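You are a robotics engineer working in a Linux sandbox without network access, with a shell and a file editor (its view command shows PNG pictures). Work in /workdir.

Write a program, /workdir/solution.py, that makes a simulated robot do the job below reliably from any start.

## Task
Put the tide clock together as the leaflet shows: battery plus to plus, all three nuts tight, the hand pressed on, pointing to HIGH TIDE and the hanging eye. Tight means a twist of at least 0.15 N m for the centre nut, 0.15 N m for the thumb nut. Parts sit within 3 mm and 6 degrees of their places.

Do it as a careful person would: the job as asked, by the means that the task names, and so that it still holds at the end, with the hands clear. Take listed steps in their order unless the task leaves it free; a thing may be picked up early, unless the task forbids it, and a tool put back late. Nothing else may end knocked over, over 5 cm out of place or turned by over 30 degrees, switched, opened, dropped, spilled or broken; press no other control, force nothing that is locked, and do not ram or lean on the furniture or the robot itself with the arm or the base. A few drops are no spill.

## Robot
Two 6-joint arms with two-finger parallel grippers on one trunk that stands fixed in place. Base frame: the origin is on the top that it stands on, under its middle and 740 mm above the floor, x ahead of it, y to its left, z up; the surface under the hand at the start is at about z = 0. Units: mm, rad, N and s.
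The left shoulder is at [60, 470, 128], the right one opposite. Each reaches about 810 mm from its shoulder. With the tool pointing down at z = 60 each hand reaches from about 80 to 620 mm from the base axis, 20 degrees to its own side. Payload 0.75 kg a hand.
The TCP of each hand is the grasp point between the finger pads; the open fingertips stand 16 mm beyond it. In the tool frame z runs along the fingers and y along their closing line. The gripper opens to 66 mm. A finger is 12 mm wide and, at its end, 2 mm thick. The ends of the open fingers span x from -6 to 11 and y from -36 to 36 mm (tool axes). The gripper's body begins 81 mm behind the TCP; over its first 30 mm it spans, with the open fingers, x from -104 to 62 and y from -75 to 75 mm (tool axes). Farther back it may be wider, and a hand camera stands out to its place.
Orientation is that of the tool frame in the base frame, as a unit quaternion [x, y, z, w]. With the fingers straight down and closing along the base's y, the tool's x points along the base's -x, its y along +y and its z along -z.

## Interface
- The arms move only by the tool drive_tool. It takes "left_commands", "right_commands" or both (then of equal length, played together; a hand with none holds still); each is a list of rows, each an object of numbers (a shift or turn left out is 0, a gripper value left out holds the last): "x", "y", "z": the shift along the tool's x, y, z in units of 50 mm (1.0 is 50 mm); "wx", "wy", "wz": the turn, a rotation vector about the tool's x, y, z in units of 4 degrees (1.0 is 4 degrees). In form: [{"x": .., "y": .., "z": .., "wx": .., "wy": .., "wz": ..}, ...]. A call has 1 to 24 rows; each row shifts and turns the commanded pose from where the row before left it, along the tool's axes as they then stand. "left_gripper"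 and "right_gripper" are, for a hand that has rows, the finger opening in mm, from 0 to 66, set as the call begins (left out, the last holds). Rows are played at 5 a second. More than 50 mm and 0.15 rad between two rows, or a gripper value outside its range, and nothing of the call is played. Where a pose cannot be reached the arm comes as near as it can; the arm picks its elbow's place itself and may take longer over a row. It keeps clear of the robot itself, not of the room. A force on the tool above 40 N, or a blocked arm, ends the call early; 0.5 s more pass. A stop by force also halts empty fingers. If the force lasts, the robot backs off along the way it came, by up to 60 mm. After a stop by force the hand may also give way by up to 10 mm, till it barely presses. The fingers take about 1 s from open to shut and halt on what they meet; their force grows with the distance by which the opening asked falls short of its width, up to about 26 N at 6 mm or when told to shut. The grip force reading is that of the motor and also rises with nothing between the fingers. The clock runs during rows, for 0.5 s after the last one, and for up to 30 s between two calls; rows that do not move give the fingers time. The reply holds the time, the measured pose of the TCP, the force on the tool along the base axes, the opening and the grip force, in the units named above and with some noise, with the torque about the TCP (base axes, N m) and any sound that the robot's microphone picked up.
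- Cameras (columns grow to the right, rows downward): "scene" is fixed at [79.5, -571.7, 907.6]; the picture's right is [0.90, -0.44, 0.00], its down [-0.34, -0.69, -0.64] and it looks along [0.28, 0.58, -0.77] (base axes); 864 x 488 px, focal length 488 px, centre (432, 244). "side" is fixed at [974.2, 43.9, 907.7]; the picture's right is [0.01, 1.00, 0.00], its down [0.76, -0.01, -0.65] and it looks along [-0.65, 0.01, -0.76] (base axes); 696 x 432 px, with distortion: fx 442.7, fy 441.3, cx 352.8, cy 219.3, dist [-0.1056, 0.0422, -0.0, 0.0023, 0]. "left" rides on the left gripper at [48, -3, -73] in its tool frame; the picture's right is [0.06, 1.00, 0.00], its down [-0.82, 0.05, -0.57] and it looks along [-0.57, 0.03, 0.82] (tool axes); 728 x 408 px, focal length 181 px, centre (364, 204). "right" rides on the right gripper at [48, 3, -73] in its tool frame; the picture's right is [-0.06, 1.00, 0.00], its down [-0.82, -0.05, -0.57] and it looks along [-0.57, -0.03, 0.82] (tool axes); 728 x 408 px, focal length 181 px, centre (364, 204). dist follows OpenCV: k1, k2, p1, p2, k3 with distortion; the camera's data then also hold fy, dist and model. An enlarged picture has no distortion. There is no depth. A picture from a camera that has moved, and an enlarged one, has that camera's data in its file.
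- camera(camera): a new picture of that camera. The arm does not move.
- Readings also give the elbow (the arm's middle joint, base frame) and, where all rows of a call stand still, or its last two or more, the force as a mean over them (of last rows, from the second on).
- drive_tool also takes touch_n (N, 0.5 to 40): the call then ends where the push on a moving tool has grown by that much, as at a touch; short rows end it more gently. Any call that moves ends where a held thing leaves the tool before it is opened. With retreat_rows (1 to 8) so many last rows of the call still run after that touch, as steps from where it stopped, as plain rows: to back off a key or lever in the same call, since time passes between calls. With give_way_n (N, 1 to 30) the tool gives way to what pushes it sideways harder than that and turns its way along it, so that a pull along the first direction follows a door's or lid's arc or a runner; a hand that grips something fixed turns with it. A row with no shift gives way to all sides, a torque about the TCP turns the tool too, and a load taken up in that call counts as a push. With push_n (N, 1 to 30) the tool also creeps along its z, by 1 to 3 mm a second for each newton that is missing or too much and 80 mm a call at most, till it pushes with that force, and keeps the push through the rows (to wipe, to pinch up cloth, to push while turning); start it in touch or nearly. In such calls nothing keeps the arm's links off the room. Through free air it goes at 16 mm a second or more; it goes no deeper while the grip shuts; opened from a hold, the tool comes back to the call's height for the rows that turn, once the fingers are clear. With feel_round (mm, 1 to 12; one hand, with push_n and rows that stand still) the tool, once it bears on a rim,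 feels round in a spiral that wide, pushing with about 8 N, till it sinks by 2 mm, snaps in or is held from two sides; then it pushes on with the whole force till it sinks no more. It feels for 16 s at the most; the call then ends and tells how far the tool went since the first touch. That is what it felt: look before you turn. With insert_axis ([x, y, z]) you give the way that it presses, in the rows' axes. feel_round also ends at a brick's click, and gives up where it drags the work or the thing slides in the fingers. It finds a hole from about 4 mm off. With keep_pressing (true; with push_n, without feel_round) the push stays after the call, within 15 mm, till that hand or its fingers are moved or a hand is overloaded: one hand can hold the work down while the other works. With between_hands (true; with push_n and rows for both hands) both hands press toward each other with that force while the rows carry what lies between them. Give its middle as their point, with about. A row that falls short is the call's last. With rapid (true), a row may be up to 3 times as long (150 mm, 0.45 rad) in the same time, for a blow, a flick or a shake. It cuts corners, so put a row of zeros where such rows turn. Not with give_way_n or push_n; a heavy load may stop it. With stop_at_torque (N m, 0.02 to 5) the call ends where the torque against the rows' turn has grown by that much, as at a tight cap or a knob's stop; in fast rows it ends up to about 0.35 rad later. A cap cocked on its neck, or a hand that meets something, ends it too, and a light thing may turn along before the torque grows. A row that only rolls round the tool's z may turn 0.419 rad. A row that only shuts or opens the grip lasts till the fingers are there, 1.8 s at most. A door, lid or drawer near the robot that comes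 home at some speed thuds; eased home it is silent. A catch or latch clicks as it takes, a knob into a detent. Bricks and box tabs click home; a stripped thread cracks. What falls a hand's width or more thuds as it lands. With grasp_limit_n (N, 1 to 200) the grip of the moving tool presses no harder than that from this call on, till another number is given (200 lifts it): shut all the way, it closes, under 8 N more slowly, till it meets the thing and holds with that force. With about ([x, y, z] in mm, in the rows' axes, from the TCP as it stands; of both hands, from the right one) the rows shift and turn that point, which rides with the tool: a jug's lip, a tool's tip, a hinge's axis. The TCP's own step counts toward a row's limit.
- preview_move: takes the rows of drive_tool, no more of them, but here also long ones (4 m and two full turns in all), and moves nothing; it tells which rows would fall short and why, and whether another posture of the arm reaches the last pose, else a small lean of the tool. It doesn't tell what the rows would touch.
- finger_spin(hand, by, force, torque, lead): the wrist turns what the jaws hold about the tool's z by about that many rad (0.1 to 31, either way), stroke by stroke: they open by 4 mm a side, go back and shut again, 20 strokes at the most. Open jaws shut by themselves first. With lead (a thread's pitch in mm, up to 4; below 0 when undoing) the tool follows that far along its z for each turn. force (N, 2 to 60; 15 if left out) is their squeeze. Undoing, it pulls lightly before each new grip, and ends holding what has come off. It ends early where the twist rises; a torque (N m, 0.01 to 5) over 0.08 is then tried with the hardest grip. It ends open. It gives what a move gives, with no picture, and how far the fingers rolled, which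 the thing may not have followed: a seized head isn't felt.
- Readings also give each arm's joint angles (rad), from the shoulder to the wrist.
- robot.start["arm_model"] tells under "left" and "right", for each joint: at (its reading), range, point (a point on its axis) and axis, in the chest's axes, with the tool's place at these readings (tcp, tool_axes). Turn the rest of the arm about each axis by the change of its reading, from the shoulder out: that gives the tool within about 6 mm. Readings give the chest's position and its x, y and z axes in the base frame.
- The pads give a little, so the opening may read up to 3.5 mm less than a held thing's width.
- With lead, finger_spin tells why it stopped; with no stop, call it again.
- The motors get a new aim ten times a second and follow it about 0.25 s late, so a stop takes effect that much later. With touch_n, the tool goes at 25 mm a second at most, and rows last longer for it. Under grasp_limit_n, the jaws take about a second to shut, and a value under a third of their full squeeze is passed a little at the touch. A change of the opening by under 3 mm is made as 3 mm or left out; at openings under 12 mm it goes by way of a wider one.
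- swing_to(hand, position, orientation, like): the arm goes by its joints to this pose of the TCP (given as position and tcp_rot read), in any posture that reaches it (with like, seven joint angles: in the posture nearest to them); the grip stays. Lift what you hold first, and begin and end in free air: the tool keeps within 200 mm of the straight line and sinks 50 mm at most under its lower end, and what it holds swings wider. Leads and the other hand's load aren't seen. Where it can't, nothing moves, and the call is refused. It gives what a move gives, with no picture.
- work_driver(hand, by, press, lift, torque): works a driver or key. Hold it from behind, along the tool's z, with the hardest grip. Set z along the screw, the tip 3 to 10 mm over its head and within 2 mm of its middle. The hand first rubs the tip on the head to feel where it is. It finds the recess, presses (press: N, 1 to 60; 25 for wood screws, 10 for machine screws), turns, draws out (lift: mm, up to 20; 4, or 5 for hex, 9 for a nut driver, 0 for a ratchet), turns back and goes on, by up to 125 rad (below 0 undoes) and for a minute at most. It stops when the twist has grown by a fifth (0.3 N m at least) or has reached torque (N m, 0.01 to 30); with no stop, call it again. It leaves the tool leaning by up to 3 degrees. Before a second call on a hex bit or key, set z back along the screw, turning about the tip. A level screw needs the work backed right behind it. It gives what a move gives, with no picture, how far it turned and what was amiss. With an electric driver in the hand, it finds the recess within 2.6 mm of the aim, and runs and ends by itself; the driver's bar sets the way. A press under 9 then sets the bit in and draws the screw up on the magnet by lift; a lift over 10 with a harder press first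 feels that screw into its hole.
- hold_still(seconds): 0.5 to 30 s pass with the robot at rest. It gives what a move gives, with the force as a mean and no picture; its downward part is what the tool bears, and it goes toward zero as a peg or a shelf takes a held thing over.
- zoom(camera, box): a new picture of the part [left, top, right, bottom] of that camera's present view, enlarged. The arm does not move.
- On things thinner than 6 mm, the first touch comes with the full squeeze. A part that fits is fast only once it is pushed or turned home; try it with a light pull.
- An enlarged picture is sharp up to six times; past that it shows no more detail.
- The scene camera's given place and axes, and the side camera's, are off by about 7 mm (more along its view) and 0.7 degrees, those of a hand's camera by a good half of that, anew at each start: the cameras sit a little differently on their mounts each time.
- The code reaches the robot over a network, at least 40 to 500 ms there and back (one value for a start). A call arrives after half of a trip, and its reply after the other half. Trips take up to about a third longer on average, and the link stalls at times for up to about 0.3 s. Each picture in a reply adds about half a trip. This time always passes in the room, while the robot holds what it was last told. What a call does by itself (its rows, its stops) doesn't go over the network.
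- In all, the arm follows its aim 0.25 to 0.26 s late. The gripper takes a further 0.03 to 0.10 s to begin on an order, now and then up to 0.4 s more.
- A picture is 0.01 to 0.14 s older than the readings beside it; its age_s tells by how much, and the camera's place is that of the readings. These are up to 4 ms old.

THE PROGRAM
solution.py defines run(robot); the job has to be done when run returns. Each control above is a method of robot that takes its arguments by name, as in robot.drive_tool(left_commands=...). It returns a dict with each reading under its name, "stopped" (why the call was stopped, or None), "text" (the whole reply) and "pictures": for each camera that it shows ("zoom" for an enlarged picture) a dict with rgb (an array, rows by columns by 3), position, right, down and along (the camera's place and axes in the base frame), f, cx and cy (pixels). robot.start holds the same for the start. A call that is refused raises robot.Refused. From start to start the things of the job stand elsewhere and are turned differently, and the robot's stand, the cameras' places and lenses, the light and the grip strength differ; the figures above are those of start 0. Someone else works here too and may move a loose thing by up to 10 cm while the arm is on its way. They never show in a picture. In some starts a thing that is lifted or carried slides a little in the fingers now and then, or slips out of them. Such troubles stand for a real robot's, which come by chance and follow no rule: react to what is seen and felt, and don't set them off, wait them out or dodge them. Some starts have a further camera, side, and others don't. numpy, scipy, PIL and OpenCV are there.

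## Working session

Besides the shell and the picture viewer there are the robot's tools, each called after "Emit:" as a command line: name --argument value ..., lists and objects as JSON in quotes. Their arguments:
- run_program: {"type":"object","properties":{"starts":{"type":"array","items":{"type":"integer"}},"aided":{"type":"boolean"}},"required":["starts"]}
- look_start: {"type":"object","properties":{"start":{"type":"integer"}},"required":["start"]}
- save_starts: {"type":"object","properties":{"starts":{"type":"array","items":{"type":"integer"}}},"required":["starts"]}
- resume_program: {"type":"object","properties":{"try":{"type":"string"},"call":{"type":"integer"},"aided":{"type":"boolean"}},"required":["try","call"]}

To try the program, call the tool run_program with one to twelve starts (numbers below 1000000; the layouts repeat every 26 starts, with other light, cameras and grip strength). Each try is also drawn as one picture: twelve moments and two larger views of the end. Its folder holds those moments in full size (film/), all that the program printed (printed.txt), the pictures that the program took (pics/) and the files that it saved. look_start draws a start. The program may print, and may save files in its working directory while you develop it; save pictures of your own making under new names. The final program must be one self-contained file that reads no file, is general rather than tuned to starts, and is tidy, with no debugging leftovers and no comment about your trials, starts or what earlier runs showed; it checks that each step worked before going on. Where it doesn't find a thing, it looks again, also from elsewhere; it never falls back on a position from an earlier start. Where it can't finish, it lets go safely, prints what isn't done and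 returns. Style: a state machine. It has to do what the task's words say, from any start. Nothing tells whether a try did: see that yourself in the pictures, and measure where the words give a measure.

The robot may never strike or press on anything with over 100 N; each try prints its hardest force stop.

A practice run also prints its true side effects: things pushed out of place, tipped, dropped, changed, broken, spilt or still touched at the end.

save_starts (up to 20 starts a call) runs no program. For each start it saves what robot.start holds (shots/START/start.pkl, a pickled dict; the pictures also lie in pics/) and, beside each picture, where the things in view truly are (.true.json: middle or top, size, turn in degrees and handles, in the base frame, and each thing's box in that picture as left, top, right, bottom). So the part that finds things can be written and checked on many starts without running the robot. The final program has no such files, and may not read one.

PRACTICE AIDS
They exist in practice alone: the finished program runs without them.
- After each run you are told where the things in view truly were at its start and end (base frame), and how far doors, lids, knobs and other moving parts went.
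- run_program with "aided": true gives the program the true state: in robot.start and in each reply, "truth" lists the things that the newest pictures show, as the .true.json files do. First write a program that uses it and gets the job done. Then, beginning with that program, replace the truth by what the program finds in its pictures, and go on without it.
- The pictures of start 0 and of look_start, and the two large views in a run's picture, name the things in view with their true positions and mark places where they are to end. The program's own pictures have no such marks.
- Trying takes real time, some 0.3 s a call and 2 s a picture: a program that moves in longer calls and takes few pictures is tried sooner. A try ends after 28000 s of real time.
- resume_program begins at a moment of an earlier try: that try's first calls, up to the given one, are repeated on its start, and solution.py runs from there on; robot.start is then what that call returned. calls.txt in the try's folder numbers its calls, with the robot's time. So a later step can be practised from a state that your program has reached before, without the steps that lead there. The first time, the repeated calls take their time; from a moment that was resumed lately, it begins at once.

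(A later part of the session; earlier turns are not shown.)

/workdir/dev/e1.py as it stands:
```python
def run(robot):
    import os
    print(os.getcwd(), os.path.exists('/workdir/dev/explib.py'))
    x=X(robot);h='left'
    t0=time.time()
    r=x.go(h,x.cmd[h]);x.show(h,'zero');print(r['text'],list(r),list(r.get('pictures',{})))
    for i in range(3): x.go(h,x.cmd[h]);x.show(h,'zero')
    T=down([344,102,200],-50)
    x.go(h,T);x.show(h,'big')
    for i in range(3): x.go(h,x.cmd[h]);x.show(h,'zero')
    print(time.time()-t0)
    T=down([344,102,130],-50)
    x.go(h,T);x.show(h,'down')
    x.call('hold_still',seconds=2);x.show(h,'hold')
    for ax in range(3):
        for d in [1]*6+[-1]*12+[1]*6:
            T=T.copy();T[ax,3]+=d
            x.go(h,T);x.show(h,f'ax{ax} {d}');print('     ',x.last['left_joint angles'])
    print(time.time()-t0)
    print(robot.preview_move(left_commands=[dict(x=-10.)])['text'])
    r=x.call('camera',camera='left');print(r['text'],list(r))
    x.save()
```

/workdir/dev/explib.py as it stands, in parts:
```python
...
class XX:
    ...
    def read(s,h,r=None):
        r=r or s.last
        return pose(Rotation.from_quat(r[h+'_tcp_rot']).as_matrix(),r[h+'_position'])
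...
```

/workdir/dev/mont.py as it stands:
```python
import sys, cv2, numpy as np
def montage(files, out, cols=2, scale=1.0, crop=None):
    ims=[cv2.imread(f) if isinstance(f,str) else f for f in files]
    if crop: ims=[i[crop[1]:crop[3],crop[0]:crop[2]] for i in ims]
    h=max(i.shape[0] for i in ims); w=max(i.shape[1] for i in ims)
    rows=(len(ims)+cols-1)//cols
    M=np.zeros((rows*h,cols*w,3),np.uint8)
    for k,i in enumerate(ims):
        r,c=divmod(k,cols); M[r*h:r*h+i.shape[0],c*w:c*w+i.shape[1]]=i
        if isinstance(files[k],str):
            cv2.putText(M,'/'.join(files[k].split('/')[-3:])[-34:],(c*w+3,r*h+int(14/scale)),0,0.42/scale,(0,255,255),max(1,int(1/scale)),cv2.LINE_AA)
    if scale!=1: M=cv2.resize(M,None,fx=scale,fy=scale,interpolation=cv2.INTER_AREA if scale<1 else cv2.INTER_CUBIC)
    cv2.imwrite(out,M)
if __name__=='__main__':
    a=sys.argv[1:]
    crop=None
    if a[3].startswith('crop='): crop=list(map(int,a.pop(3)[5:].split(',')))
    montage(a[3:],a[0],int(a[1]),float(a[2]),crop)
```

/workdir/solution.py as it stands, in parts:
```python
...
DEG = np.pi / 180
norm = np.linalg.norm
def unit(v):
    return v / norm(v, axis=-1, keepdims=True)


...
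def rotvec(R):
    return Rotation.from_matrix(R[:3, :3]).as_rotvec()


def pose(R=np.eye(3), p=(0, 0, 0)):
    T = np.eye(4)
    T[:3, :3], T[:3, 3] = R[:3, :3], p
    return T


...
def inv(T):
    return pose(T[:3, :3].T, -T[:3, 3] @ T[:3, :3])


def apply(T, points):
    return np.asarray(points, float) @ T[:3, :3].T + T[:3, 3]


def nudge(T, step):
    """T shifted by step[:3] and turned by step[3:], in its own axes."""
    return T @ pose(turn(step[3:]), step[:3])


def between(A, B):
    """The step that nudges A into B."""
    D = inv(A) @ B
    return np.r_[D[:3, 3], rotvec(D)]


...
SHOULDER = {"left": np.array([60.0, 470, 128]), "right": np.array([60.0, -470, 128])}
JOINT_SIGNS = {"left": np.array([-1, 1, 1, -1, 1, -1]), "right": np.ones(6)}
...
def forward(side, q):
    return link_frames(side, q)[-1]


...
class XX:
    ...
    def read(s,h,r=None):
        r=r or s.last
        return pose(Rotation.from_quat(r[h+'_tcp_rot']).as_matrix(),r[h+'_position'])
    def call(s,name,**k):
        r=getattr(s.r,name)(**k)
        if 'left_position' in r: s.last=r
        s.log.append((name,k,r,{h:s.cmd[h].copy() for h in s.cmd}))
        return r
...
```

Emit:
run_program --starts '[0,26]' --aided true

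```text
start 0: the program ran to its end; ended at 264 s after 137 calls; force stops 0; side effects: none; picture: runs/006_start0/film.png
truly, at the start (base frame, mm): tide clock back middle [344.0, 102.0, 35.0], turned -88.0 degrees; clock movement middle [254.0, 509.0, 30.0], turned -166.0 degrees; tide dial middle [385.0, 340.0, 26.0], turned -90.0 degrees; porthole rim middle [360.0, -149.0, 27.0], turned -180.0 degrees; battery middle [348.0, 264.0, 15.0], turned 18.0 degrees; centre nut middle [357.0, -56.0, 14.0], turned 81.0 degrees; clock hand middle [527.0, 487.0, 6.0], turned -89.0 degrees; thumb nut middle [182.0, -159.0, 7.0], turned -150.0 degrees; thumb nut middle [198.0, -306.0, 15.0], turned 95.0 degrees; movement board middle [335.0, 360.0, 10.0], turned -90.0 degrees; porthole board middle [323.0, -188.0, 4.0], turned -93.0 degrees; tide clock leaflet middle [593.0, 115.0, 133.0], turned -86.0 degrees; toy piano key C5 middle [832.0, -399.0, 119.0], slid to -0.0 (shut 0.0, open 8.0)
truly, at the end (base frame, mm): tide clock back middle [344.0, 102.0, 35.0], turned -88.0 degrees; clock movement middle [254.0, 509.0, 30.0], turned -166.0 degrees; tide dial middle [385.0, 340.0, 26.0], turned -90.0 degrees; porthole rim middle [360.0, -149.0, 27.0], turned -180.0 degrees; battery middle [348.0, 264.0, 15.0], turned 18.0 degrees; centre nut middle [357.0, -56.0, 14.0], turned 81.0 degrees; clock hand middle [527.0, 487.0, 6.0], turned -89.0 degrees; thumb nut middle [182.0, -159.0, 7.0], turned -150.0 degrees; thumb nut middle [198.0, -306.0, 15.0], turned 95.0 degrees; movement board middle [335.0, 360.0, 10.0], turned -90.0 degrees
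truly, parts that move: toy piano key C5 slides from 0 (shut) to 8 (open) mm: -0 at the start, -0 to -0 on the way, -0 at the end
from 0 to 728
 t 242.6 pos [ -9.4 -50.5 206.9] err [-391.94   12.61    2.64] [ 747.6 -468.7  736.   163.9 -365.9 -286.5] F [9.2, -17.4, -4.2] w 66.0 0.1
2768 is not a number from 0 to 728
 t 243.9 pos [ -8.5 -49.6 207.1] err [-178.81  -92.52   11.5 ] [   88.7  -378.    525.2   691.7  -149.  -2309.2] F [8.5, -17.2, -3.4] w 66.0 0.0
2718 is not a number from 0 to 728
 t 245.8 pos [ 31.3  39.1 271.6] err [-127.85  353.17   57.14] [  634.4  2032.7 -2353.8   275.7  1215.5  -845.6] F [-1.1, -3.4, -0.5] w 66.0 0.0
1319 is not a number from 0 to 728
 t 248.1 pos [ 65.7  28.3 195.1] err [-96.72 347.88  48.25] [  785.3  1885.2 -1968.9   -62.4   988.3  -740.1] F [1.7, 9.1, 2.3] w 66.0 0.1
1084 is not a number from 0 to 728
 t 249.6 pos [ 63.9  41.7 224.5] err [-163.95  396.75    0.77] [ 1536.8  1447.2 -1975.6  -378.8   545.1   171.5] F [-0.8, -5.9, -2.6] w 66.0 0.0
-587 is not a number from 0 to 728
 t 251.2 pos [ 10.2  47.2 155.8] err [-198.24  256.46  -29.05] [  834.9  1219.9 -1591.4  -474.5   925.9  -312.9] F [0.9, 10.5, 1.6] w 65.7 0.0
774 is not a number from 0 to 408
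 t 252.7 pos [ 20.5  74.8 170.1] err [-352.58  446.35   37.08] [ 1660.3   820.8 -1678.7  -452.5   520.6   765.5] F [-0.5, -4.3, -0.1] w 66.0 0.0
1160 is not a number from 0 to 408
 t 253.9 pos [ -7.2  71.2 136.7] err [-192.89  293.3   -30.79] [  816.6  1510.2 -1999.5  -516.9  1148.4  -383.3] F [-0.9, 9.9, 1.9] w 66.0 0.0
833 is not a number from 0 to 408
 t 255.2 pos [-15.6  78.5 155. ] err [-415.84  192.24   18.66] [ 1093.8   584.  -1257.4  -552.2   759.7   230.8] F [-0.2, -3.4, -0.1] w 66.0 0.0
987 is not a number from 0 to 408
 t 256.5 pos [-15.7  78.8 155.1] err [-336.27  195.26   30.61] [  839.2   933.9 -1756.4  -295.6  1311.4  -200.4] F [1.2, -2.7, -0.1] w 66.0 0.1
979 is not a number from 0 to 408
 t 257.7 pos [-17.1  78.7 155.2] err [-341.44   43.12  -13.71] [ 622.7  251.4 -442.4    8.   382.5 -708.8] F [-0.2, -3.0, -0.5] w 66.0 0.1
971 is not a number from 0 to 408
 t 259.0 pos [-16.   73.9 147.3] err [-240.83  220.75  -50.74] [  542.   1195.5 -1637.5   196.7  1113.6 -1216.3] F [-1.4, 12.9, 3.9] w 66.0 0.1
882 is not a number from 0 to 408
 t 260.5 pos [-15.4  79.3 164.7] err [-426.4   268.58  -72.55] [ 1196.3   805.  -1205.7  -353.5   603.8    62.2] F [0.6, -3.8, 0.6] w 66.0 0.0
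1096 is not a number from 0 to 408
 t 261.9 pos [ -6.8  70.1 145.7] err [-324.29  355.09  -30.2 ] [ 1404.2  1055.1 -1581.4  -535.6   611.4   394.5] F [-1.6, 16.6, 3.4] w 66.0 0.1
928 is not a number from 0 to 408

start 26: the program ran to its end; ended at 233 s after 137 calls; force stops 0; side effects: none; picture: runs/006_start26/film.png
truly, at the start (base frame, mm): tide clock back middle [344.0, 102.0, 35.0], turned -88.0 degrees; clock movement middle [254.0, 509.0, 30.0], turned -166.0 degrees; tide dial middle [385.0, 340.0, 26.0], turned -90.0 degrees; porthole rim middle [360.0, -149.0, 27.0], turned -180.0 degrees; battery middle [348.0, 264.0, 15.0], turned 18.0 degrees; centre nut middle [357.0, -56.0, 14.0], turned 81.0 degrees; clock hand middle [527.0, 487.0, 6.0], turned -89.0 degrees; thumb nut middle [182.0, -159.0, 7.0], turned -150.0 degrees; thumb nut middle [198.0, -306.0, 15.0], turned 95.0 degrees; movement board middle [335.0, 360.0, 10.0], turned -90.0 degrees; porthole board middle [323.0, -188.0, 4.0], turned -93.0 degrees; tide clock leaflet middle [593.0, 115.0, 133.0], turned -86.0 degrees
truly, at the end (base frame, mm): tide clock back middle [344.0, 102.0, 35.0], turned -88.0 degrees; clock movement middle [254.0, 509.0, 30.0], turned -166.0 degrees; tide dial middle [385.0, 340.0, 26.0], turned -90.0 degrees; porthole rim middle [360.0, -149.0, 27.0], turned -180.0 degrees; battery middle [348.0, 264.0, 15.0], turned 18.0 degrees; centre nut middle [357.0, -56.0, 14.0], turned 81.0 degrees; clock hand middle [527.0, 487.0, 6.0], turned -89.0 degrees; thumb nut middle [182.0, -159.0, 7.0], turned -150.0 degrees; thumb nut middle [198.0, -306.0, 15.0], turned 95.0 degrees; movement board middle [335.0, 360.0, 10.0],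 turned -90.0 degrees
r from 0 to 728
 t 217.3 pos [-11.  -53.6 206. ] err [-393.54    9.51    1.74] [ 751.7 -478.4  751.6  164.1 -372.5 -286.8] F [9.4, -16.8, -2.6] w 66.0 0.2
2685 is not a number from 0 to 728
 t 218.1 pos [-10.7 -52.3 206.2] err [-181.01  -95.22   10.6 ] [   93.9  -389.3   543.6   693.1  -161.6 -2307.8] F [6.9, -16.6, -3.3] w 66.0 0.1
2607 is not a number from 0 to 728
 t 219.7 pos [ 28.5  38.9 270.2] err [-130.65  352.97   55.74] [  639.9  2005.6 -2295.7   267.4  1186.5  -869.4] F [-0.4, -5.9, -1.6] w 66.0 0.1
1185 is not a number from 0 to 728
 t 221.7 pos [ 63.6  29.9 195.6] err [-98.82 349.48  48.75] [  790.1  1901.4 -1998.    -61.   1007.7  -736.4] F [0.6, 5.8, 1.0] w 66.0 0.1
1020 is not a number from 0 to 728
 t 222.8 pos [ 62.2  42.7 224. ] err [-165.65  397.75    0.27] [ 1538.9  1478.5 -2034.4  -368.6   573.    180.3] F [-0.1, -3.9, -1.5] w 66.0 0.0
-1465 is not a number from 0 to 728
 t 224.0 pos [  8.5  48.7 157.1] err [-199.94  257.96  -27.75] [  838.7  1238.1 -1628.1  -474.6   951.   -306.4] F [1.9, 10.7, 2.1] w 66.0 0.1
774 is not a number from 0 to 408
 t 225.2 pos [ 17.3  74.  172.5] err [-355.78  445.55   39.48] [ 1663.3   834.5 -1712.9  -441.1   541.2   772.2] F [-0.7, -3.2, 0.3] w 66.0 0.1
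1108 is not a number from 0 to 408
 t 226.3 pos [ -5.8  69.7 141.2] err [-191.49  291.8   -26.29] [  811.9  1516.7 -2025.6  -509.   1176.1  -387.3] F [-1.1, 11.6, 2.5] w 66.0 0.0
849 is not a number from 0 to 408
 t 227.2 pos [-14.6  76.  159.9] err [-414.84  189.74   23.56] [ 1089.7   539.4 -1185.4  -546.6   730.9   217. ] F [0.2, -5.7, -2.4] w 66.0 0.1
1006 is not a number from 0 to 408
 t 228.2 pos [-15.8  74.4 137. ] err [-336.37  190.86   12.51] [  839.6   864.7 -1555.2  -302.2  1217.7  -220.7] F [-0.9, 10.8, 0.8] w 66.0 0.1
828 is not a number from 0 to 408
 t 229.1 pos [-16.5  74.3 136.9] err [-340.84   38.72  -32.01] [ 621.9  177.7 -231.6    1.1  284.  -731.5] F [0.3, -1.0, -2.6] w 66.0 0.2
824 is not a number from 0 to 408
 t 229.9 pos [-16.7  73.2 139.8] err [-241.53  220.05  -58.24] [  547.5  1235.5 -1688.6   187.2  1153.2 -1244.3] F [0.4, 10.2, 1.4] w 66.0 0.1
847 is not a number from 0 to 408
 t 230.9 pos [-17.6  77.7 161.8] err [-428.6   266.98  -75.45] [ 1203.6   819.6 -1225.3  -361.4   621.7    42.6] F [0.3, -2.8, 0.7] w 66.0 0.1
1079 is not a number from 0 to 408
 t 231.8 pos [-17.3  75.6 138.7] err [-334.79  360.59  -37.2 ] [ 1428.6  1171.9 -1782.3  -546.2   717.8   399.1] F [-1.1, 8.4, 1.3] w 66.0 0.1
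865 is not a number from 0 to 408
```

```bash
cd /workdir; ls runs; P=runs/006_start0/pics;  F=($(ls $P/*_zoom.png)); python3 dev/mont.py tmp/b.png 3 0.85 ${F[@]:0:12}
```

```text
002_start0
003_start0
004_start0
005_start0
006_start0
006_start26
```

View /workdir/tmp/b.png

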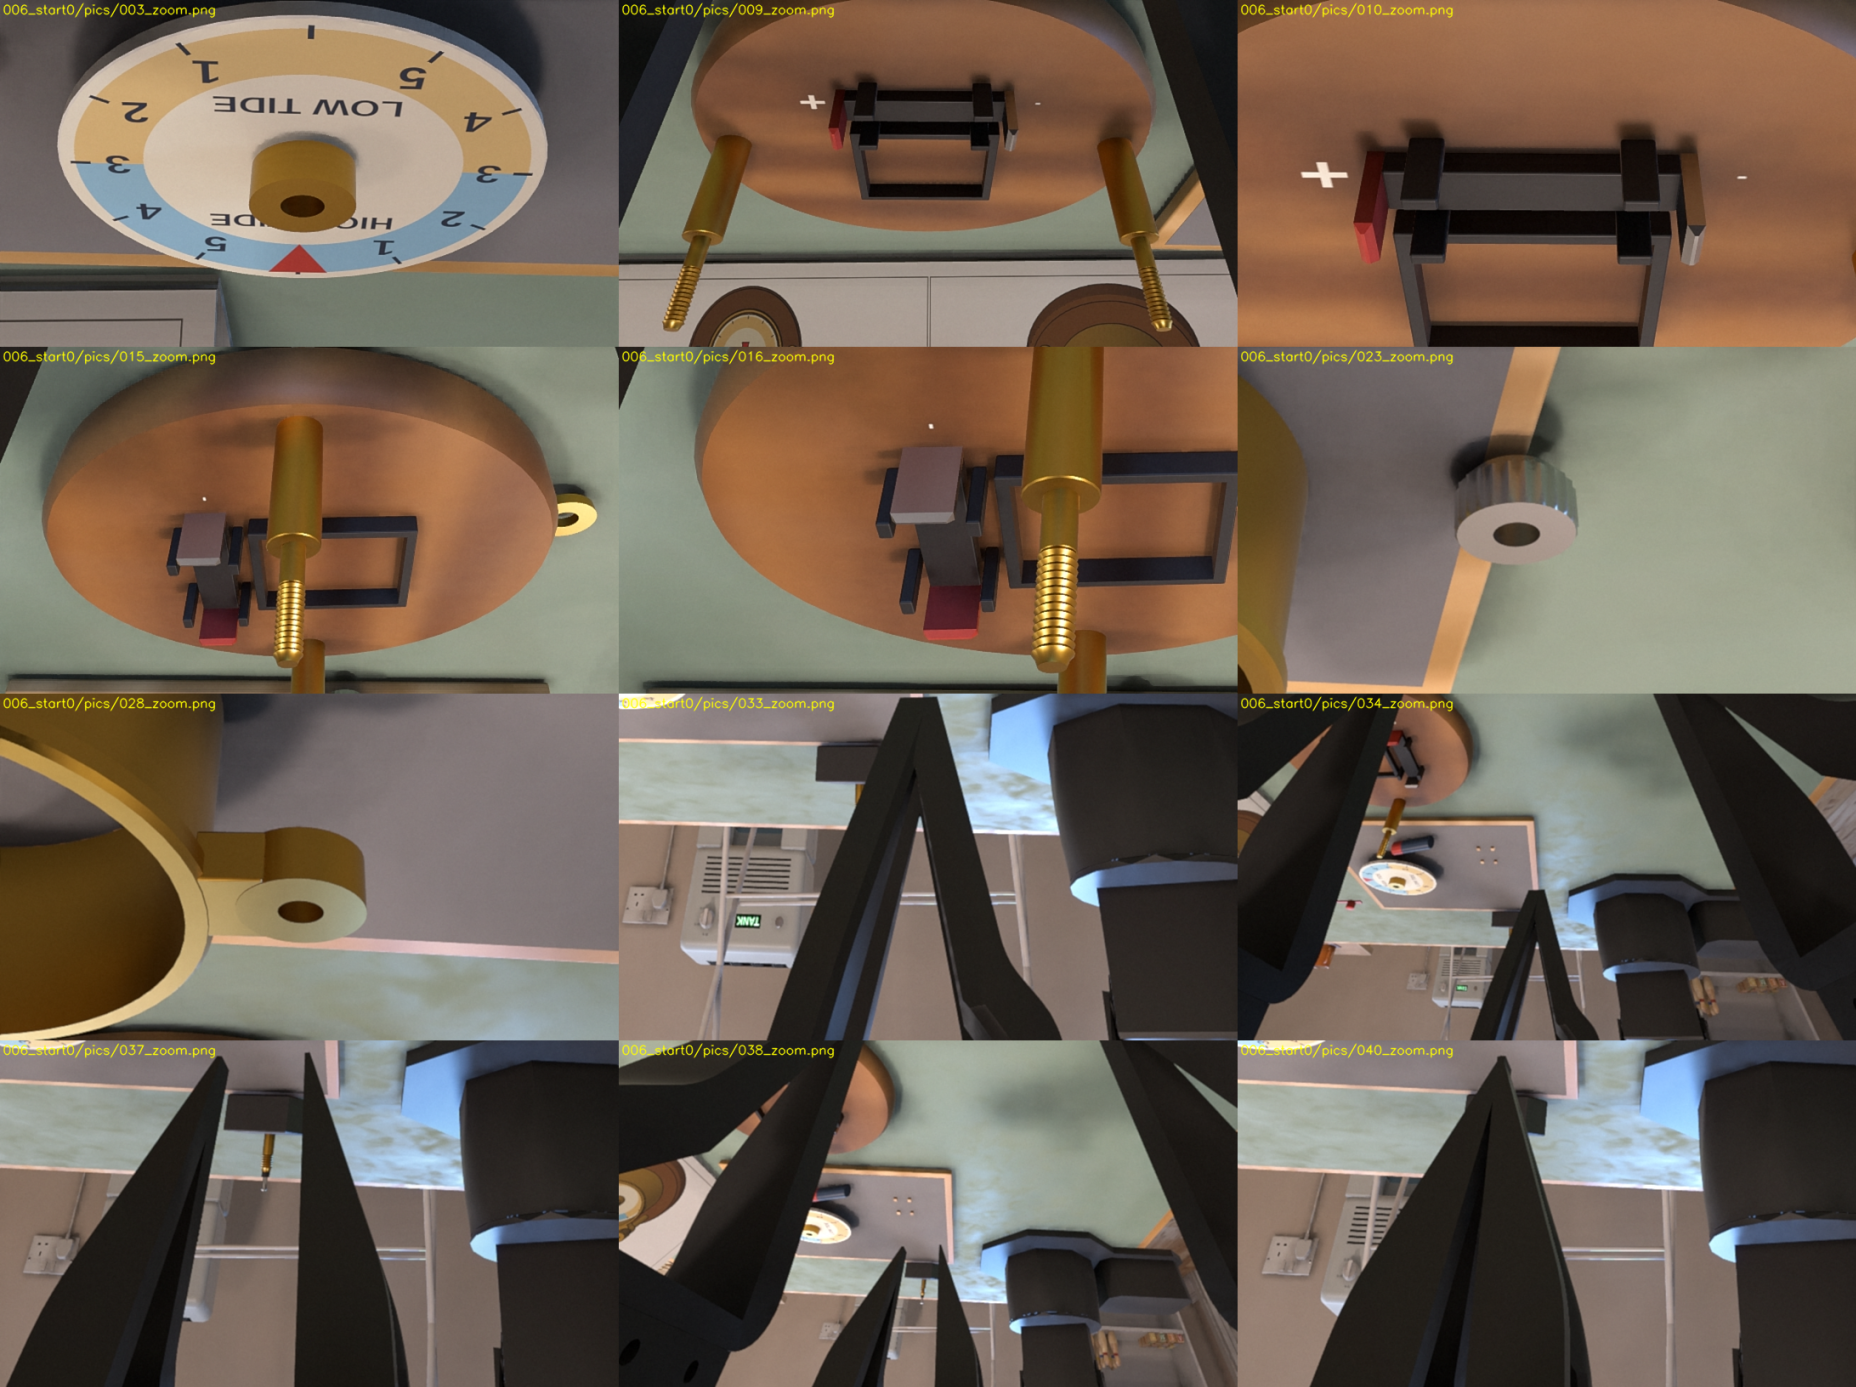

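```bash
cd /workdir; sed 's/ F .*//' runs/006_start0/printed.txt | cut -c1-150 | awk 'NR<=44' ; cat > dev/ld.py <<'EOF'
import sys,pickle,glob
sys.path.insert(0,'/workdir/dev')
for f in sorted(glob.glob('/workdir/src/*.py')): exec(compile(open(f).read(),f,'exec'))
np.set_printoptions(precision=2,suppress=True,linewidth=200)
from mont import montage
EOF
python3 - <<'EOF'
exec(open('/workdir/dev/ld.py').read())
for run in ('005_start0','006_start0'):
  try: st,log=pickle.load(open(f'/workdir/runs/{run}/log.pkl','rb'))
  except: continue
  seen=set()
  for i,(n,k,r,c) in enumerate(log):
    for key in r:
        if key not in seen:
            seen.add(key)
            if i>0 and key!='truth': print(i,n,key,r[key])
    extra=[l for l in r['text'].split('\n') if l.split(':')[0] not in r and 'times' not in l]
    if extra and i<112: print(i,r.get('t'),extra)
EOF
```

```text
 t 4.7 pos [257.  339.6  52.8] err [ 2.  -0.4  4.8] [ -0.5 -15.1  -5.2   5.7   6.5  -5.9]
 t 11.8 pos [208.1 101.   41.9] err [ 2.1 -1.   1.9] [-1.6 -1.  -5.9 13.2  2.5 -8.6]
 t 20.0 pos [340.7 269.1  48.5] err [ 4.7 -0.9  4.5] [  2.2  -2.9 -14.2   7.7   6.   -7.9]
 t 32.2 pos [250.9 -75.5  41.5] err [ 2.23 -0.4   1.5 ] [  0.7  -2.1  -2.2 -14.    1.7   9.5]
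 t 39.5 pos [ 292.5 -248.7   46.4] err [2.5 0.3 2.4] [  2.6  -6.2  -1.6 -14.8  -4.3  11.5]
STOP stopped in row 5 (right hand): the arm was blocked (hand on the other arm); the commanded pose is now the measured one
 t 62.7 pos [335.3 173.2 127.3] err [ 8.12 17.14  4.37] [ 38.1 -33.6  32.1  10.2  -8.3 -69.1]
 t 66.9 pos [376.8 220.3 187. ] err [ 3.32 19.33 -9.94] [ 38.9 -17.3  57.3   5.8 -20.  -63.9]
 t 71.7 pos [322.2 149.9 138.1] err [13.23 13.29  6.42] [ 38.7 -16.4   1.5  12.7   9.8 -68.2]
 t 74.7 pos [220.1 123.3 216.6] err [15.17  1.65 -8.45] [ 20.6  28.6  -5.   35.9  -2.8 -90.5]
 t 78.6 pos [381.  150.5 148.4] err [ 8.83 21.53  3.63] [ 42.6 -49.6  64.5  10.9 -33.6 -62.7]
 t 86.4 pos [309.9  56.7 208.3] err [20.56 14.13  1.01] [ 44.6  -7.1   9.2  16.    0.6 -59.5]
 t 96.2 pos [294.9 116.2 130.4] err [14.94 10.77 -9.86] [ 37.8  18.5   7.2  11.5  -3.  -70.6]
 t 103.3 pos [322.9 133.1 224.1] err [ 12.81  12.65 -13.48] [ 32.8   7.1  33.9  19.2 -14.5 -66. ]
 t 108.1 pos [302.7 152.3 144.3] err [11.91 11.94 -8.28] [ 35.8  13.3  10.6  11.2   1.  -71.7]
 t 112.1 pos [225.5  27.6 239.6] err [23.84  3.56 -0.13] [ 41.6  19.4 -30.5  21.4   9.6 -69.9]
 t 115.3 pos [324.7  58.8 156.3] err [21.3  15.95  5.79] [ 48.7 -24.1  19.9  13.2 -11.1 -56.9]
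 t 121.3 pos [199.1 325.8 232.6] err [-9.01  0.56 -0.11] [-234.8  -39.8   12.9  239.7  -11.6 -379.5]
 t 126.7 pos [382.2 116.  150.5] err [16.73 23.27  3.08] [ 56.1 -35.5  48.7   3.2 -20.8 -58.3]
 t 131.7 pos [349.9 478.7 209.3] err [-23.34  20.52  -3.15] [100.  -78.7  97.7  -9.6 -14.1   1.3]
 t 137.1 pos [378.   70.  166.5] err [18.87 20.47  6.1 ] [ 48.4 -27.7  26.7  12.4  -5.4 -59.7]
 t 140.7 pos [356.1  92.  163.2] err [ 19.44  15.57 -12.28] [ 45.2  13.8  18.7  16.  -11.9 -62.8]
 t 150.4 pos [301.3 129.5 126.8] err [14.71 11.52 -9.12] [ 40.   16.7   7.4   9.8  -3.3 -62.1]
 t 158.4 pos [379.  342.1 229.1] err [-5.18 20.75 -4.34] [ 53.3 -50.9  69.4   4.4 -31.4 -49.4]
 t 162.4 pos [394.1  95.6 131.6] err [18.49 24.41  2.47] [ 57.8 -39.7  60.1   3.1 -30.1 -54.7]
 t 167.8 pos [359.2  67.  156.1] err [ 20.77  17.52 -16.57] [ 48.5  16.1  28.7  13.3 -11.9 -57.7]
 t 170.4 pos [346.3 158.3 145.7] err [11.65 15.54 -9.26] [ 39.8   6.   23.1  10.3  -8.3 -70.1]
 t 174.2 pos [212.2  98.5 142.1] err [ 32.57   8.75 -17.63] [ 76.7  80.5 -39.3  12.8  54.3 -80.7]
 t 178.7 pos [381.5 157.4 163. ] err [ 8.33 22.44  4.49] [ 37.8 -38.   42.4  21.   -4.6 -68.3]
 t 187.1 pos [337.4 266.3 129.8] err [ 1.2  16.11 -0.99] [ 32.5 -46.2  48.9   5.7 -43.5 -60.9]
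 t 195.7 pos [338.6 153.5 134.9] err [11.99 17.29  3.67] [ 44.1 -31.9  33.8   8.9 -18.6 -63.2]
 t 204.7 pos [413.2 222.  164.8] err [ 2.66 25.12  3.47] [ 54.9 -71.6  93.4   1.3 -55.3 -29.1]
 t 208.4 pos [351.  144.7 145.8] err [12.47 19.47  2.12] [ 46.8 -35.4  45.2   9.1 -26.2 -58. ]
 t 215.8 pos [176.1 517.6 224.9] err [-28.22   3.96  -1.26] [210.5 -68.7  52.1  18.2  70.4  82.1]
 t 223.4 pos [329.3 117.7 118.5] err [15.15 15.24  2.58] [ 42.9 -13.3  12.3  10.4   1.6 -63.6]
 t 228.4 pos [356.5 237.8 145.6] err [ 4.48 18.69 -3.7 ] [ 37.  -35.   48.5  17.1 -42.  -59.9]
 t 236.9 pos [105.4  63.  166.8] err [-314.34  342.41  -72.07] [1058.2  654.9 -796.9   -2.3  262.  -109.2]
1001 is not a number from 0 to 408
 t 240.6 pos [  53.7 -163.   135.3] err [-130.76  134.65  -63.39] [  503.2   644.3  -188.6   404.2    -5.5 -1029.9]
-207 is not a number from 0 to 728
 t 242.6 pos [ -9.4 -50.5 206.9] err [-391.94   12.61    2.64] [ 747.6 -468.7  736.   163.9 -365.9 -286.5]
2768 is not a number from 0 to 728
 t 243.9 pos [ -8.5 -49.6 207.1] err [-178.81  -92.52   11.5 ] [   88.7  -378.    525.2   691.7  -149.  -2309.2]
2718 is not a number from 0 to 728
1 drive_tool left_mean force [0.44, 0.39, 1.67]
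1 drive_tool right_mean force [0.24, 0.39, 0.53]
2 zoom 6.00 times; it has an f, cx and cy of its own 
6 zoom 3.24 times; it has an f, cx and cy of its own 
11 zoom 4.12 times; it has an f, cx and cy of its own 
15 drive_tool right joints allow a turn about the tool's z of [2.094, -4.014]
25 zoom 4.74 times; it has an f, cx and cy of its own 
26 zoom 2.08 times; it has an f, cx and cy of its own 
29 zoom 2.02 times; it has an f, cx and cy of its own 
32 drive_tool stops so far 1
32 drive_tool stopped in row 5 (right hand) the arm was blocked (hand on the other arm); the commanded pose is now the measured one
34 zoom 1.74 times; it has an f, cx and cy of its own 
36 zoom 3.09 times; it has an f, cx and cy of its own 
38 zoom 1.94 times; it has an f, cx and cy of its own 
42 zoom 2.23 times; it has an f, cx and cy of its own 
45 zoom 2.76 times; it has an f, cx and cy of its own 
48 zoom 1.73 times; it has an f, cx and cy of its own 
51 zoom 2.70 times; it has an f, cx and cy of its own 
53 zoom 2.17 times; it has an f, cx and cy of its own 
55 zoom 3.58 times; it has an f, cx and cy of its own 
57 zoom 2.32 times; it has an f, cx and cy of its own 
59 zoom 4.21 times; it has an f, cx and cy of its own 
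61 zoom 2.30 times; it has an f, cx and cy of its own 
63 zoom 5.44 times; it has an f, cx and cy of its own 
67 zoom 2.22 times; it has an f, cx and cy of its own 
70 zoom 1.75 times; it has an f, cx and cy of its own 
73 zoom 4.29 times; it has an f, cx and cy of its own 
75 zoom 2.12 times; it has an f, cx and cy of its own 
77 zoom 1.96 times; it has an f, cx and cy of its own 
79 zoom 2.11 times; it has an f, cx and cy of its own 
81 zoom 2.62 times; it has an f, cx and cy of its own 
83 zoom 2.05 times; it has an f, cx and cy of its own 
86 zoom 2.89 times; it has an f, cx and cy of its own 
89 zoom 1.97 times; it has an f, cx and cy of its own 
92 zoom 2.96 times; it has an f, cx and cy of its own 
94 zoom 2.16 times; it has an f, cx and cy of its own 
106 drive_tool right hand out of reach, approached as far as the arm can row 5 (row 5: the arm would meet the robot's body; short by 7.0 mm and 0.017 rad)
```

```bash
cd /workdir
cat > src/b_vision.py <<'EOF'


# ------------------------------------------------------ fitting shapes to pictures

class Solid:
    """A convex body that hides edges: half spaces, a round wall, a bore."""

    def __init__(self, planes, centre=(0, 0), radius=None, bore=None):
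        self.planes = np.array(planes, float)
        self.centre, self.radius, self.bore = np.array(centre, float), radius, bore

    def _chord(self, start, way, radius):
        p, d = start[:, :2] - self.centre, way[:, :2]
        a, b = (d * d).sum(1) + 1e-12, (p * d).sum(1)
        root = np.sqrt(np.maximum(b * b - a * ((p * p).sum(1) - radius ** 2), 0))
        return (-b - root) / a, (-b + root) / a

    def hides(self, points, eye, skin=0.08):
        way = eye - points
        room = self.planes[:, 3] - skin - points @ self.planes[:, :3].T
        rate = way @ self.planes[:, :3].T
        t = room / np.where(np.abs(rate) < 1e-9, 1e-9, rate)
        enter = np.where(rate <= -1e-9, t, 0).max(1).clip(0)
        leave = np.where(rate > -1e-9, t, 1).min(1).clip(max=1)
        if self.radius:
            a, b = self._chord(points, way, self.radius - skin)
            enter, leave = np.maximum(enter, a), np.minimum(leave, b)
        hidden = leave > enter
        if self.bore:
            a, b = self._chord(points, way, self.bore + skin)
            hidden &= (enter < a) | (leave > b)
        return hidden


class Shape:
    """The edges of a part as sample points with tangents, and its solids."""

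    def __init__(self, spacing):
        self.spacing, self.solids = spacing, []
        self.points, self.tangents = np.zeros((0, 3)), np.zeros((0, 3))
        self.flanks = np.zeros((0, 4))

    def _steps(self, length):
        n = max(2, int(length / self.spacing))
        return (np.arange(n) + 0.5) / n

    def _add(self, points, tangents):
        self.points = np.r_[self.points, points]
        self.tangents = np.r_[self.tangents, tangents]

    def line(self, a, b):
        a, b = np.array(a, float), np.array(b, float)
        t = self._steps(norm(b - a))
        self._add(a + np.outer(t, b - a), np.tile(unit(b - a), (len(t), 1)))

    def outline(self, corners, z):
        for a, b in zip(corners, corners[1:]):
            self.line((*a, z), (*b, z))

    def rectangle(self, x0, x1, y0, y1, z):
        self.outline([(x0, y0), (x1, y0), (x1, y1), (x0, y1), (x0, y0)], z)

    def circle(self, radius, z, centre=(0, 0), arc=(0, 2 * np.pi)):
        a = arc[0] + (arc[1] - arc[0]) * self._steps(radius * (arc[1] - arc[0]))
        c, s = np.cos(a), np.sin(a)
        self._add(np.c_[centre[0] + radius * c, centre[1] + radius * s, 0 * a + z],
                  np.c_[-s, c, 0 * a])

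    def flank(self, radius, z0, z1, centre=(0, 0)):
        """The two outlines of an upright cylinder, which follow the viewer."""
        z = z0 + (z1 - z0) * self._steps(z1 - z0)
        for r in (radius, -radius):
            self.flanks = np.r_[self.flanks, np.c_[np.tile(centre, (len(z), 1)), z, 0 * z + r]]

    def cylinder(self, radius, z0, z1, centre=(0, 0), bore=None):
        self.solids.append(Solid([(0, 0, 1, z1), (0, 0, -1, -z0)], centre, radius, bore))

    def box(self, x0, x1, y0, y1, z0, z1):
        self.solids.append(Solid(np.c_[np.r_[np.eye(3), -np.eye(3)], [x1, y1, z1, -x0, -y0, -z0]]))

    def hides(self, points, eye, skin=0.08):
        hidden = np.zeros(len(points), bool)
        for solid in self.solids:
            hidden |= solid.hides(points, eye, skin)
        return hidden

    def seen_from(self, eye):
        axis, r = self.flanks[:, :3], self.flanks[:, 3:]
        way = (eye - axis) * [1, 1, 0]
        sine = np.clip(r / (norm(way, axis=1, keepdims=True) + 1e-9), -1, 1)
        way = unit(way + 1e-9 * X)
        rims = axis + r * (way * sine + np.cross(Z, way) * np.sqrt(1 - sine ** 2))
        rims = rims[np.abs(sine[:, 0]) < 0.8]
        points = np.r_[self.points, rims]
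        tangents = np.r_[self.tangents, np.tile(Z, (len(rims), 1))]
        shown = ~self.hides(points, eye)
        return points[shown], tangents[shown]


class View:
    """A picture, the pose of its camera, and the things that stand in its way."""

    def __init__(self, picture):
        self.rgb = np.ascontiguousarray(picture["rgb"], np.uint8)
        axes = np.array([picture[k] for k in ("right", "down", "along")], float).T
        self.T = pose(Rotation.from_matrix(axes).as_matrix(), picture["position"])
        self.f = float(picture["f"])
        self.centre = np.array([picture["cx"], picture["cy"]], float) - 0.5
        self.size = np.array(self.rgb.shape[1::-1])
        self.smooth = cv2.GaussianBlur(self.rgb.astype(np.float32), (0, 0), 0.8)
        self.screens = []

    def project(self, points):
        c = apply(inv(self.T), points)
        return self.f * c[..., :2] / np.maximum(c[..., 2:], 1e-3) + self.centre

    def ray(self, pixels):
        d = (np.asarray(pixels, float) - self.centre) / self.f
        return unit(d @ self.T[:3, :2].T + self.T[:3, 2])

    def on_level(self, pixels, z):
        d = self.ray(pixels)
        return self.T[:3, 3] + d * (z - self.T[2, 3]) / np.minimum(d[..., 2:], -1e-3)

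    def shows(self, points, screens=(), border=3):
        uv = self.project(points)
        shown = np.all((uv > border) & (uv < self.size - 1 - border), axis=1)
        for shape, T, margin in (*self.screens, *screens):
            local = inv(T)
            shown &= ~shape.hides(apply(local, points), apply(local, self.T[:3, 3]), -margin)
        return shown

    def sample(self, pixels):
        grid = np.asarray(pixels, np.float32)
        flat = cv2.remap(self.smooth, grid.reshape(len(grid), -1, 2), None, cv2.INTER_LINEAR,
                         borderMode=cv2.BORDER_REPLICATE)
        return flat.reshape(*grid.shape[:-1], 3)

    def edge_strength(self, pixels, normals, reach):
        """Contrast across the model's edge, at each pixel step along its normals."""
        along = normals[:, ::-1] * [1, -1]
        steps = np.arange(-reach - 2, reach + 3)[None, :, None, None]
        lanes = np.array([-1.5, 0, 1.5])[None, None, :, None]
        strip = self.sample(pixels[:, None, None] + steps * normals[:, None, None]
                            + lanes * along[:, None, None])
        mean = strip.mean(2)
        across = norm(mean[:, 2:] - mean[:, :-2], axis=2) / 2
        askew = norm(strip[:, 1:-1, 2] - strip[:, 1:-1, 0], axis=2) / 3
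        return across, askew


class Fit:
    """A fitted pose, how firmly the picture holds it, and the share of edges found."""

    def __init__(self, T, information=np.zeros((6, 6)), share=0.0, count=0):
        self.T, self.information, self.share, self.count = T, information, share, count


def spread(mm, degrees):
    """Information matrix of a pose known to so many mm and degrees, in its own axes."""
    return np.diag(np.r_[np.ones(3) * mm, np.ones(3) * degrees * DEG] ** -2.0)


def match_edges(view, shape, T, screens, reach_mm):
    """For each visible model point, the picture's three best edges across it."""
    points, tangents = shape.seen_from(apply(inv(T), view.T[:3, 3]))
    shown = view.shows(apply(T, points), screens)
    points, tangents = points[shown], tangents[shown]
    if len(points) < 8:
        return None
    uv = view.project(apply(T, points))
    normals = unit(view.project(apply(T, points + 0.01 * tangents)) - uv + 1e-12)[:, ::-1] * [1, -1]
    scale = view.f / np.median(apply(inv(view.T) @ T, points)[:, 2])
    reach = int(np.clip(reach_mm * scale, 3, 60))
    strength, askew = view.edge_strength(uv, normals, reach)
    before, here, after = strength[:, :-2], strength[:, 1:-1], strength[:, 2:]
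    peak = (here >= before) & (here > after) & (here > 1.2) & (askew[:, 1:-1] < 0.5 * here + 0.3)
    offsets = np.arange(-reach, reach + 1) + (before - after) / (2 * (before - 2 * here + after) - 1e-6)
    order = np.argsort(-here * peak, axis=1)[:, :3]
    power = np.take_along_axis(here * peak, order, 1)
    offsets = np.where(power > 0, np.take_along_axis(offsets, order, 1), 0)
    weights = np.sqrt(power / (power[:, :1] + 1e-6)) * power / (power + 3)
    return points, normals, (uv * normals).sum(1)[:, None] + offsets, weights, scale


def pixel_rates(view, T, points, normals):
    """How far each edge point moves across itself for a nudge of the part."""
    local = inv(view.T) @ T
    c = apply(local, points)
    g = np.c_[normals, -(normals * c[:, :2]).sum(1) / c[:, 2]] * view.f / c[:, 2:] @ local[:3, :3]
    return np.c_[g, np.cross(points, g)]


def fit(views, shape, guess, prior, reach=3.0, screens=(), expected=None):
    """Pull a shape onto the edges in the views, narrowing the search from `reach` mm."""
    T, expected = guess, guess if expected is None else expected
    for stage in np.geomspace(reach, 0.3, 2 + int(1.6 * np.log2(reach / 0.3))):
        matches = [(v, *m) for v in views if (m := match_edges(v, shape, T, screens, stage))]
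        if not matches:
            return Fit(guess)
        for _ in range(4):
            rates, misses, trust, found = [], [], [], []
            for view, points, normals, places, weights, scale in matches:
                gaps = places - (view.project(apply(T, points)) * normals).sum(1)[:, None]
                width = max(0.4 * stage * scale, 0.7)
                votes = weights / (1 + (gaps / width) ** 2) ** 2
                best = np.arange(len(gaps)), votes.argmax(1)
                rates.append(pixel_rates(view, T, points, normals))
                misses.append(gaps[best])
                trust.append(votes[best] / (2 * width) ** 2)
                found.append((weights[best] > 0.15) & (np.abs(gaps[best]) < 1.5 * width))
            J, r, w, found = (np.concatenate(a) for a in (rates, misses, trust, found))
            information = J.T @ (J * w[:, None])
            T = nudge(T, np.linalg.solve(information + prior, J.T @ (w * r) + prior @ between(T, expected)))
    return Fit(T, information, found.mean(), int(found.sum()))
EOF
cat > dev/viz.py <<'EOF'
def overlay(view,items,screens=(),scale=2,crop=None):
    im=cv2.resize(view.rgb[...,::-1],None,fx=scale,fy=scale,interpolation=cv2.INTER_CUBIC)
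    cols=[(0,255,0),(255,0,255),(255,255,0),(0,0,255)]
    for k,(shape,T) in enumerate(items):
        P,_=shape.seen_from(apply(inv(T),view.T[:3,3]));P=apply(T,P)
        for u in view.project(P[view.shows(P,screens)]):
            u=((u+.5)*scale-.5)
            cv2.circle(im,(int(u[0]*16),int(u[1]*16)),12,cols[k%4],-1,cv2.LINE_AA,4)
    if crop: im=im[crop[1]*scale:crop[3]*scale,crop[0]*scale:crop[2]*scale]
    return im
def load_views(run):
    st,log=pickle.load(open(f'/workdir/runs/{run}/log.pkl','rb'))
    last=st;out=[]
    for n,k,r,c in log:
        if 'left_position' in r: last=r
        for p in r.get('pictures',{}).values():
            v=View(p);v.side=k['camera'];v.last=last;v.truth=r.get('truth');v.kind=n;v.cmd=c
            if v.side in SHOULDER:
                v.tcp=pose(Rotation.from_quat(last[v.side+'_tcp_rot']).as_matrix(),last[v.side+'_position'])
                v.q=np.array(last[v.side+'_joint angles'])[[0,1,3,4,5,6]]*JOINT_SIGNS[v.side]
            out.append(v)
    return out
def file_view(path):
    import json
    p=json.load(open(path.replace('.png','.json')));p['rgb']=cv2.imread(path)[...,::-1]
    return View(p)
def fit_dims(make,dims,free,items,rounds=(1.5,1,.7,.5,.3,.3),verbose=True):
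    """items: list of [views,T,screens]; refines dims and the poses together"""
    dims=dict(dims)
    for reach in rounds:
      for it in range(2):
        sh=make(dims);n=len(free)
        alt=[]
        for k in free:
            for e in (1e-4,-1e-4):
                a=make({**dims,k:dims[k]+e})
                if a.points.shape==sh.points.shape and a.flanks.shape==sh.flanks.shape: break
            else: raise Exception(k)
            alt.append((a,e))
        N=n+6*len(items);H=np.eye(N)*1e-2;g=np.zeros(N);sq=[]
        for j,item in enumerate(items):
            views,T,screens=item[:3]
            for v in views:
                m=match_edges(v,sh,T,screens,reach)
                if not m: continue
                P,nr,places,wt,scale=m
                eye=apply(inv(T),v.T[:3,3])
                def allp(s):
                    so=s.solids;s.solids=[];p=s.seen_from(eye)[0];s.solids=so;return p
                A=allp(sh)
                from scipy.spatial import cKDTree
                idx=cKDTree(A).query(P)[1]
                gaps=places-(v.project(apply(T,P))*nr).sum(1)[:,None];width=max(.4*reach*scale,.7)
                votes=wt/(1+(gaps/width)**2)**2;b=np.arange(len(P)),votes.argmax(1)
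                Jp=pixel_rates(v,T,P,nr);J=np.zeros((len(P),N));J[:,n+6*j:n+6*j+6]=Jp
                for i,(a,e) in enumerate(alt):
                    B=allp(a)
                    if B.shape==A.shape: J[:,i]=((B[idx]-P)/e*Jp[:,:3]).sum(1)
                w=votes[b]/width**2;H+=J.T@(J*w[:,None]);g+=J.T@(w*gaps[b]);sq.append((np.abs(gaps[b])<1.5*width)&(wt[b]>.15))
        d=np.linalg.solve(H,g)
        for i,k in enumerate(free): dims[k]+=d[i]
        for j,item in enumerate(items): item[1]=nudge(item[1],d[n+6*j:n+6*j+6])
    sd=np.sqrt(np.diag(np.linalg.inv(H)))
    if verbose: print('share',np.concatenate(sq).mean().round(2),' '.join(f'{k}={dims[k]:.2f}({sd[i]:.2f})' for i,k in enumerate(free)))
    return dims
EOF
echo "exec(open('/workdir/dev/viz.py').read())" >> dev/ld.py
python3 - <<'EOF'
exec(open('/workdir/dev/ld.py').read())
V=load_views('004_start0')+load_views('006_start0')+load_views('006_start26')
np.set_printoptions(precision=5,suppress=True)
for h in SHOULDER:
    M=[inv(v.tcp)@v.T for v in V if v.side==h]
    print(h,np.mean([m[:3,3] for m in M],0),np.std([m[:3,3] for m in M],0),np.median([rotvec(m) for m in M],0),np.std([rotvec(m) for m in M],0))
    print(np.median(M,0))
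    D=np.array([between(forward(h,v.q),v.tcp) for v in V if v.side==h]);print(D.mean(0),D.std(0))
W=load_views('006_start0')
def grid(v,s=2):
    im=cv2.resize(v.rgb[...,::-1],None,fx=s,fy=s,interpolation=cv2.INTER_CUBIC)
    for x in range(0,728,50):
        for y in range(0,408,50): cv2.drawMarker(im,(x*s,y*s),(0,255,255),0,7)
    return im
cv2.imwrite('tmp/a.png',np.vstack([grid(V[15]),grid(W[1])]))
EOF
```

```text
left [ 47.51838  -2.768   -73.11448] [0.37071 0.45694 0.22195] [-0.48981 -0.46165  1.4598 ] [0.00109 0.00107 0.00106]
[[  0.05963  -0.81678  -0.57382  47.42292]
 [  0.99822   0.04866   0.03413  -2.60671]
 [  0.00023  -0.57481   0.81828 -73.09996]
 [  0.        0.        0.        1.     ]]
[-0.09964 -0.00027  0.0495   0.00008 -0.00078 -0.00094] [0.28754 0.23226 0.29484 0.00111 0.00119 0.00107]
right [ 47.85604   2.96801 -72.86076] [0.20832 0.2206  0.1742 ] [-0.46949 -0.49722  1.57475] [0.00126 0.00072 0.0007 ]
[[ -0.05993  -0.81668  -0.57397  47.84732]
 [  0.9982   -0.04941  -0.03384   2.92537]
 [ -0.00069  -0.575     0.81815 -72.85745]
 [  0.        0.        0.        1.     ]]
[-0.07978 -0.00549  0.06068  0.00039 -0.00061  0.001  ] [0.24019 0.34117 0.23296 0.00107 0.00085 0.00097]
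```

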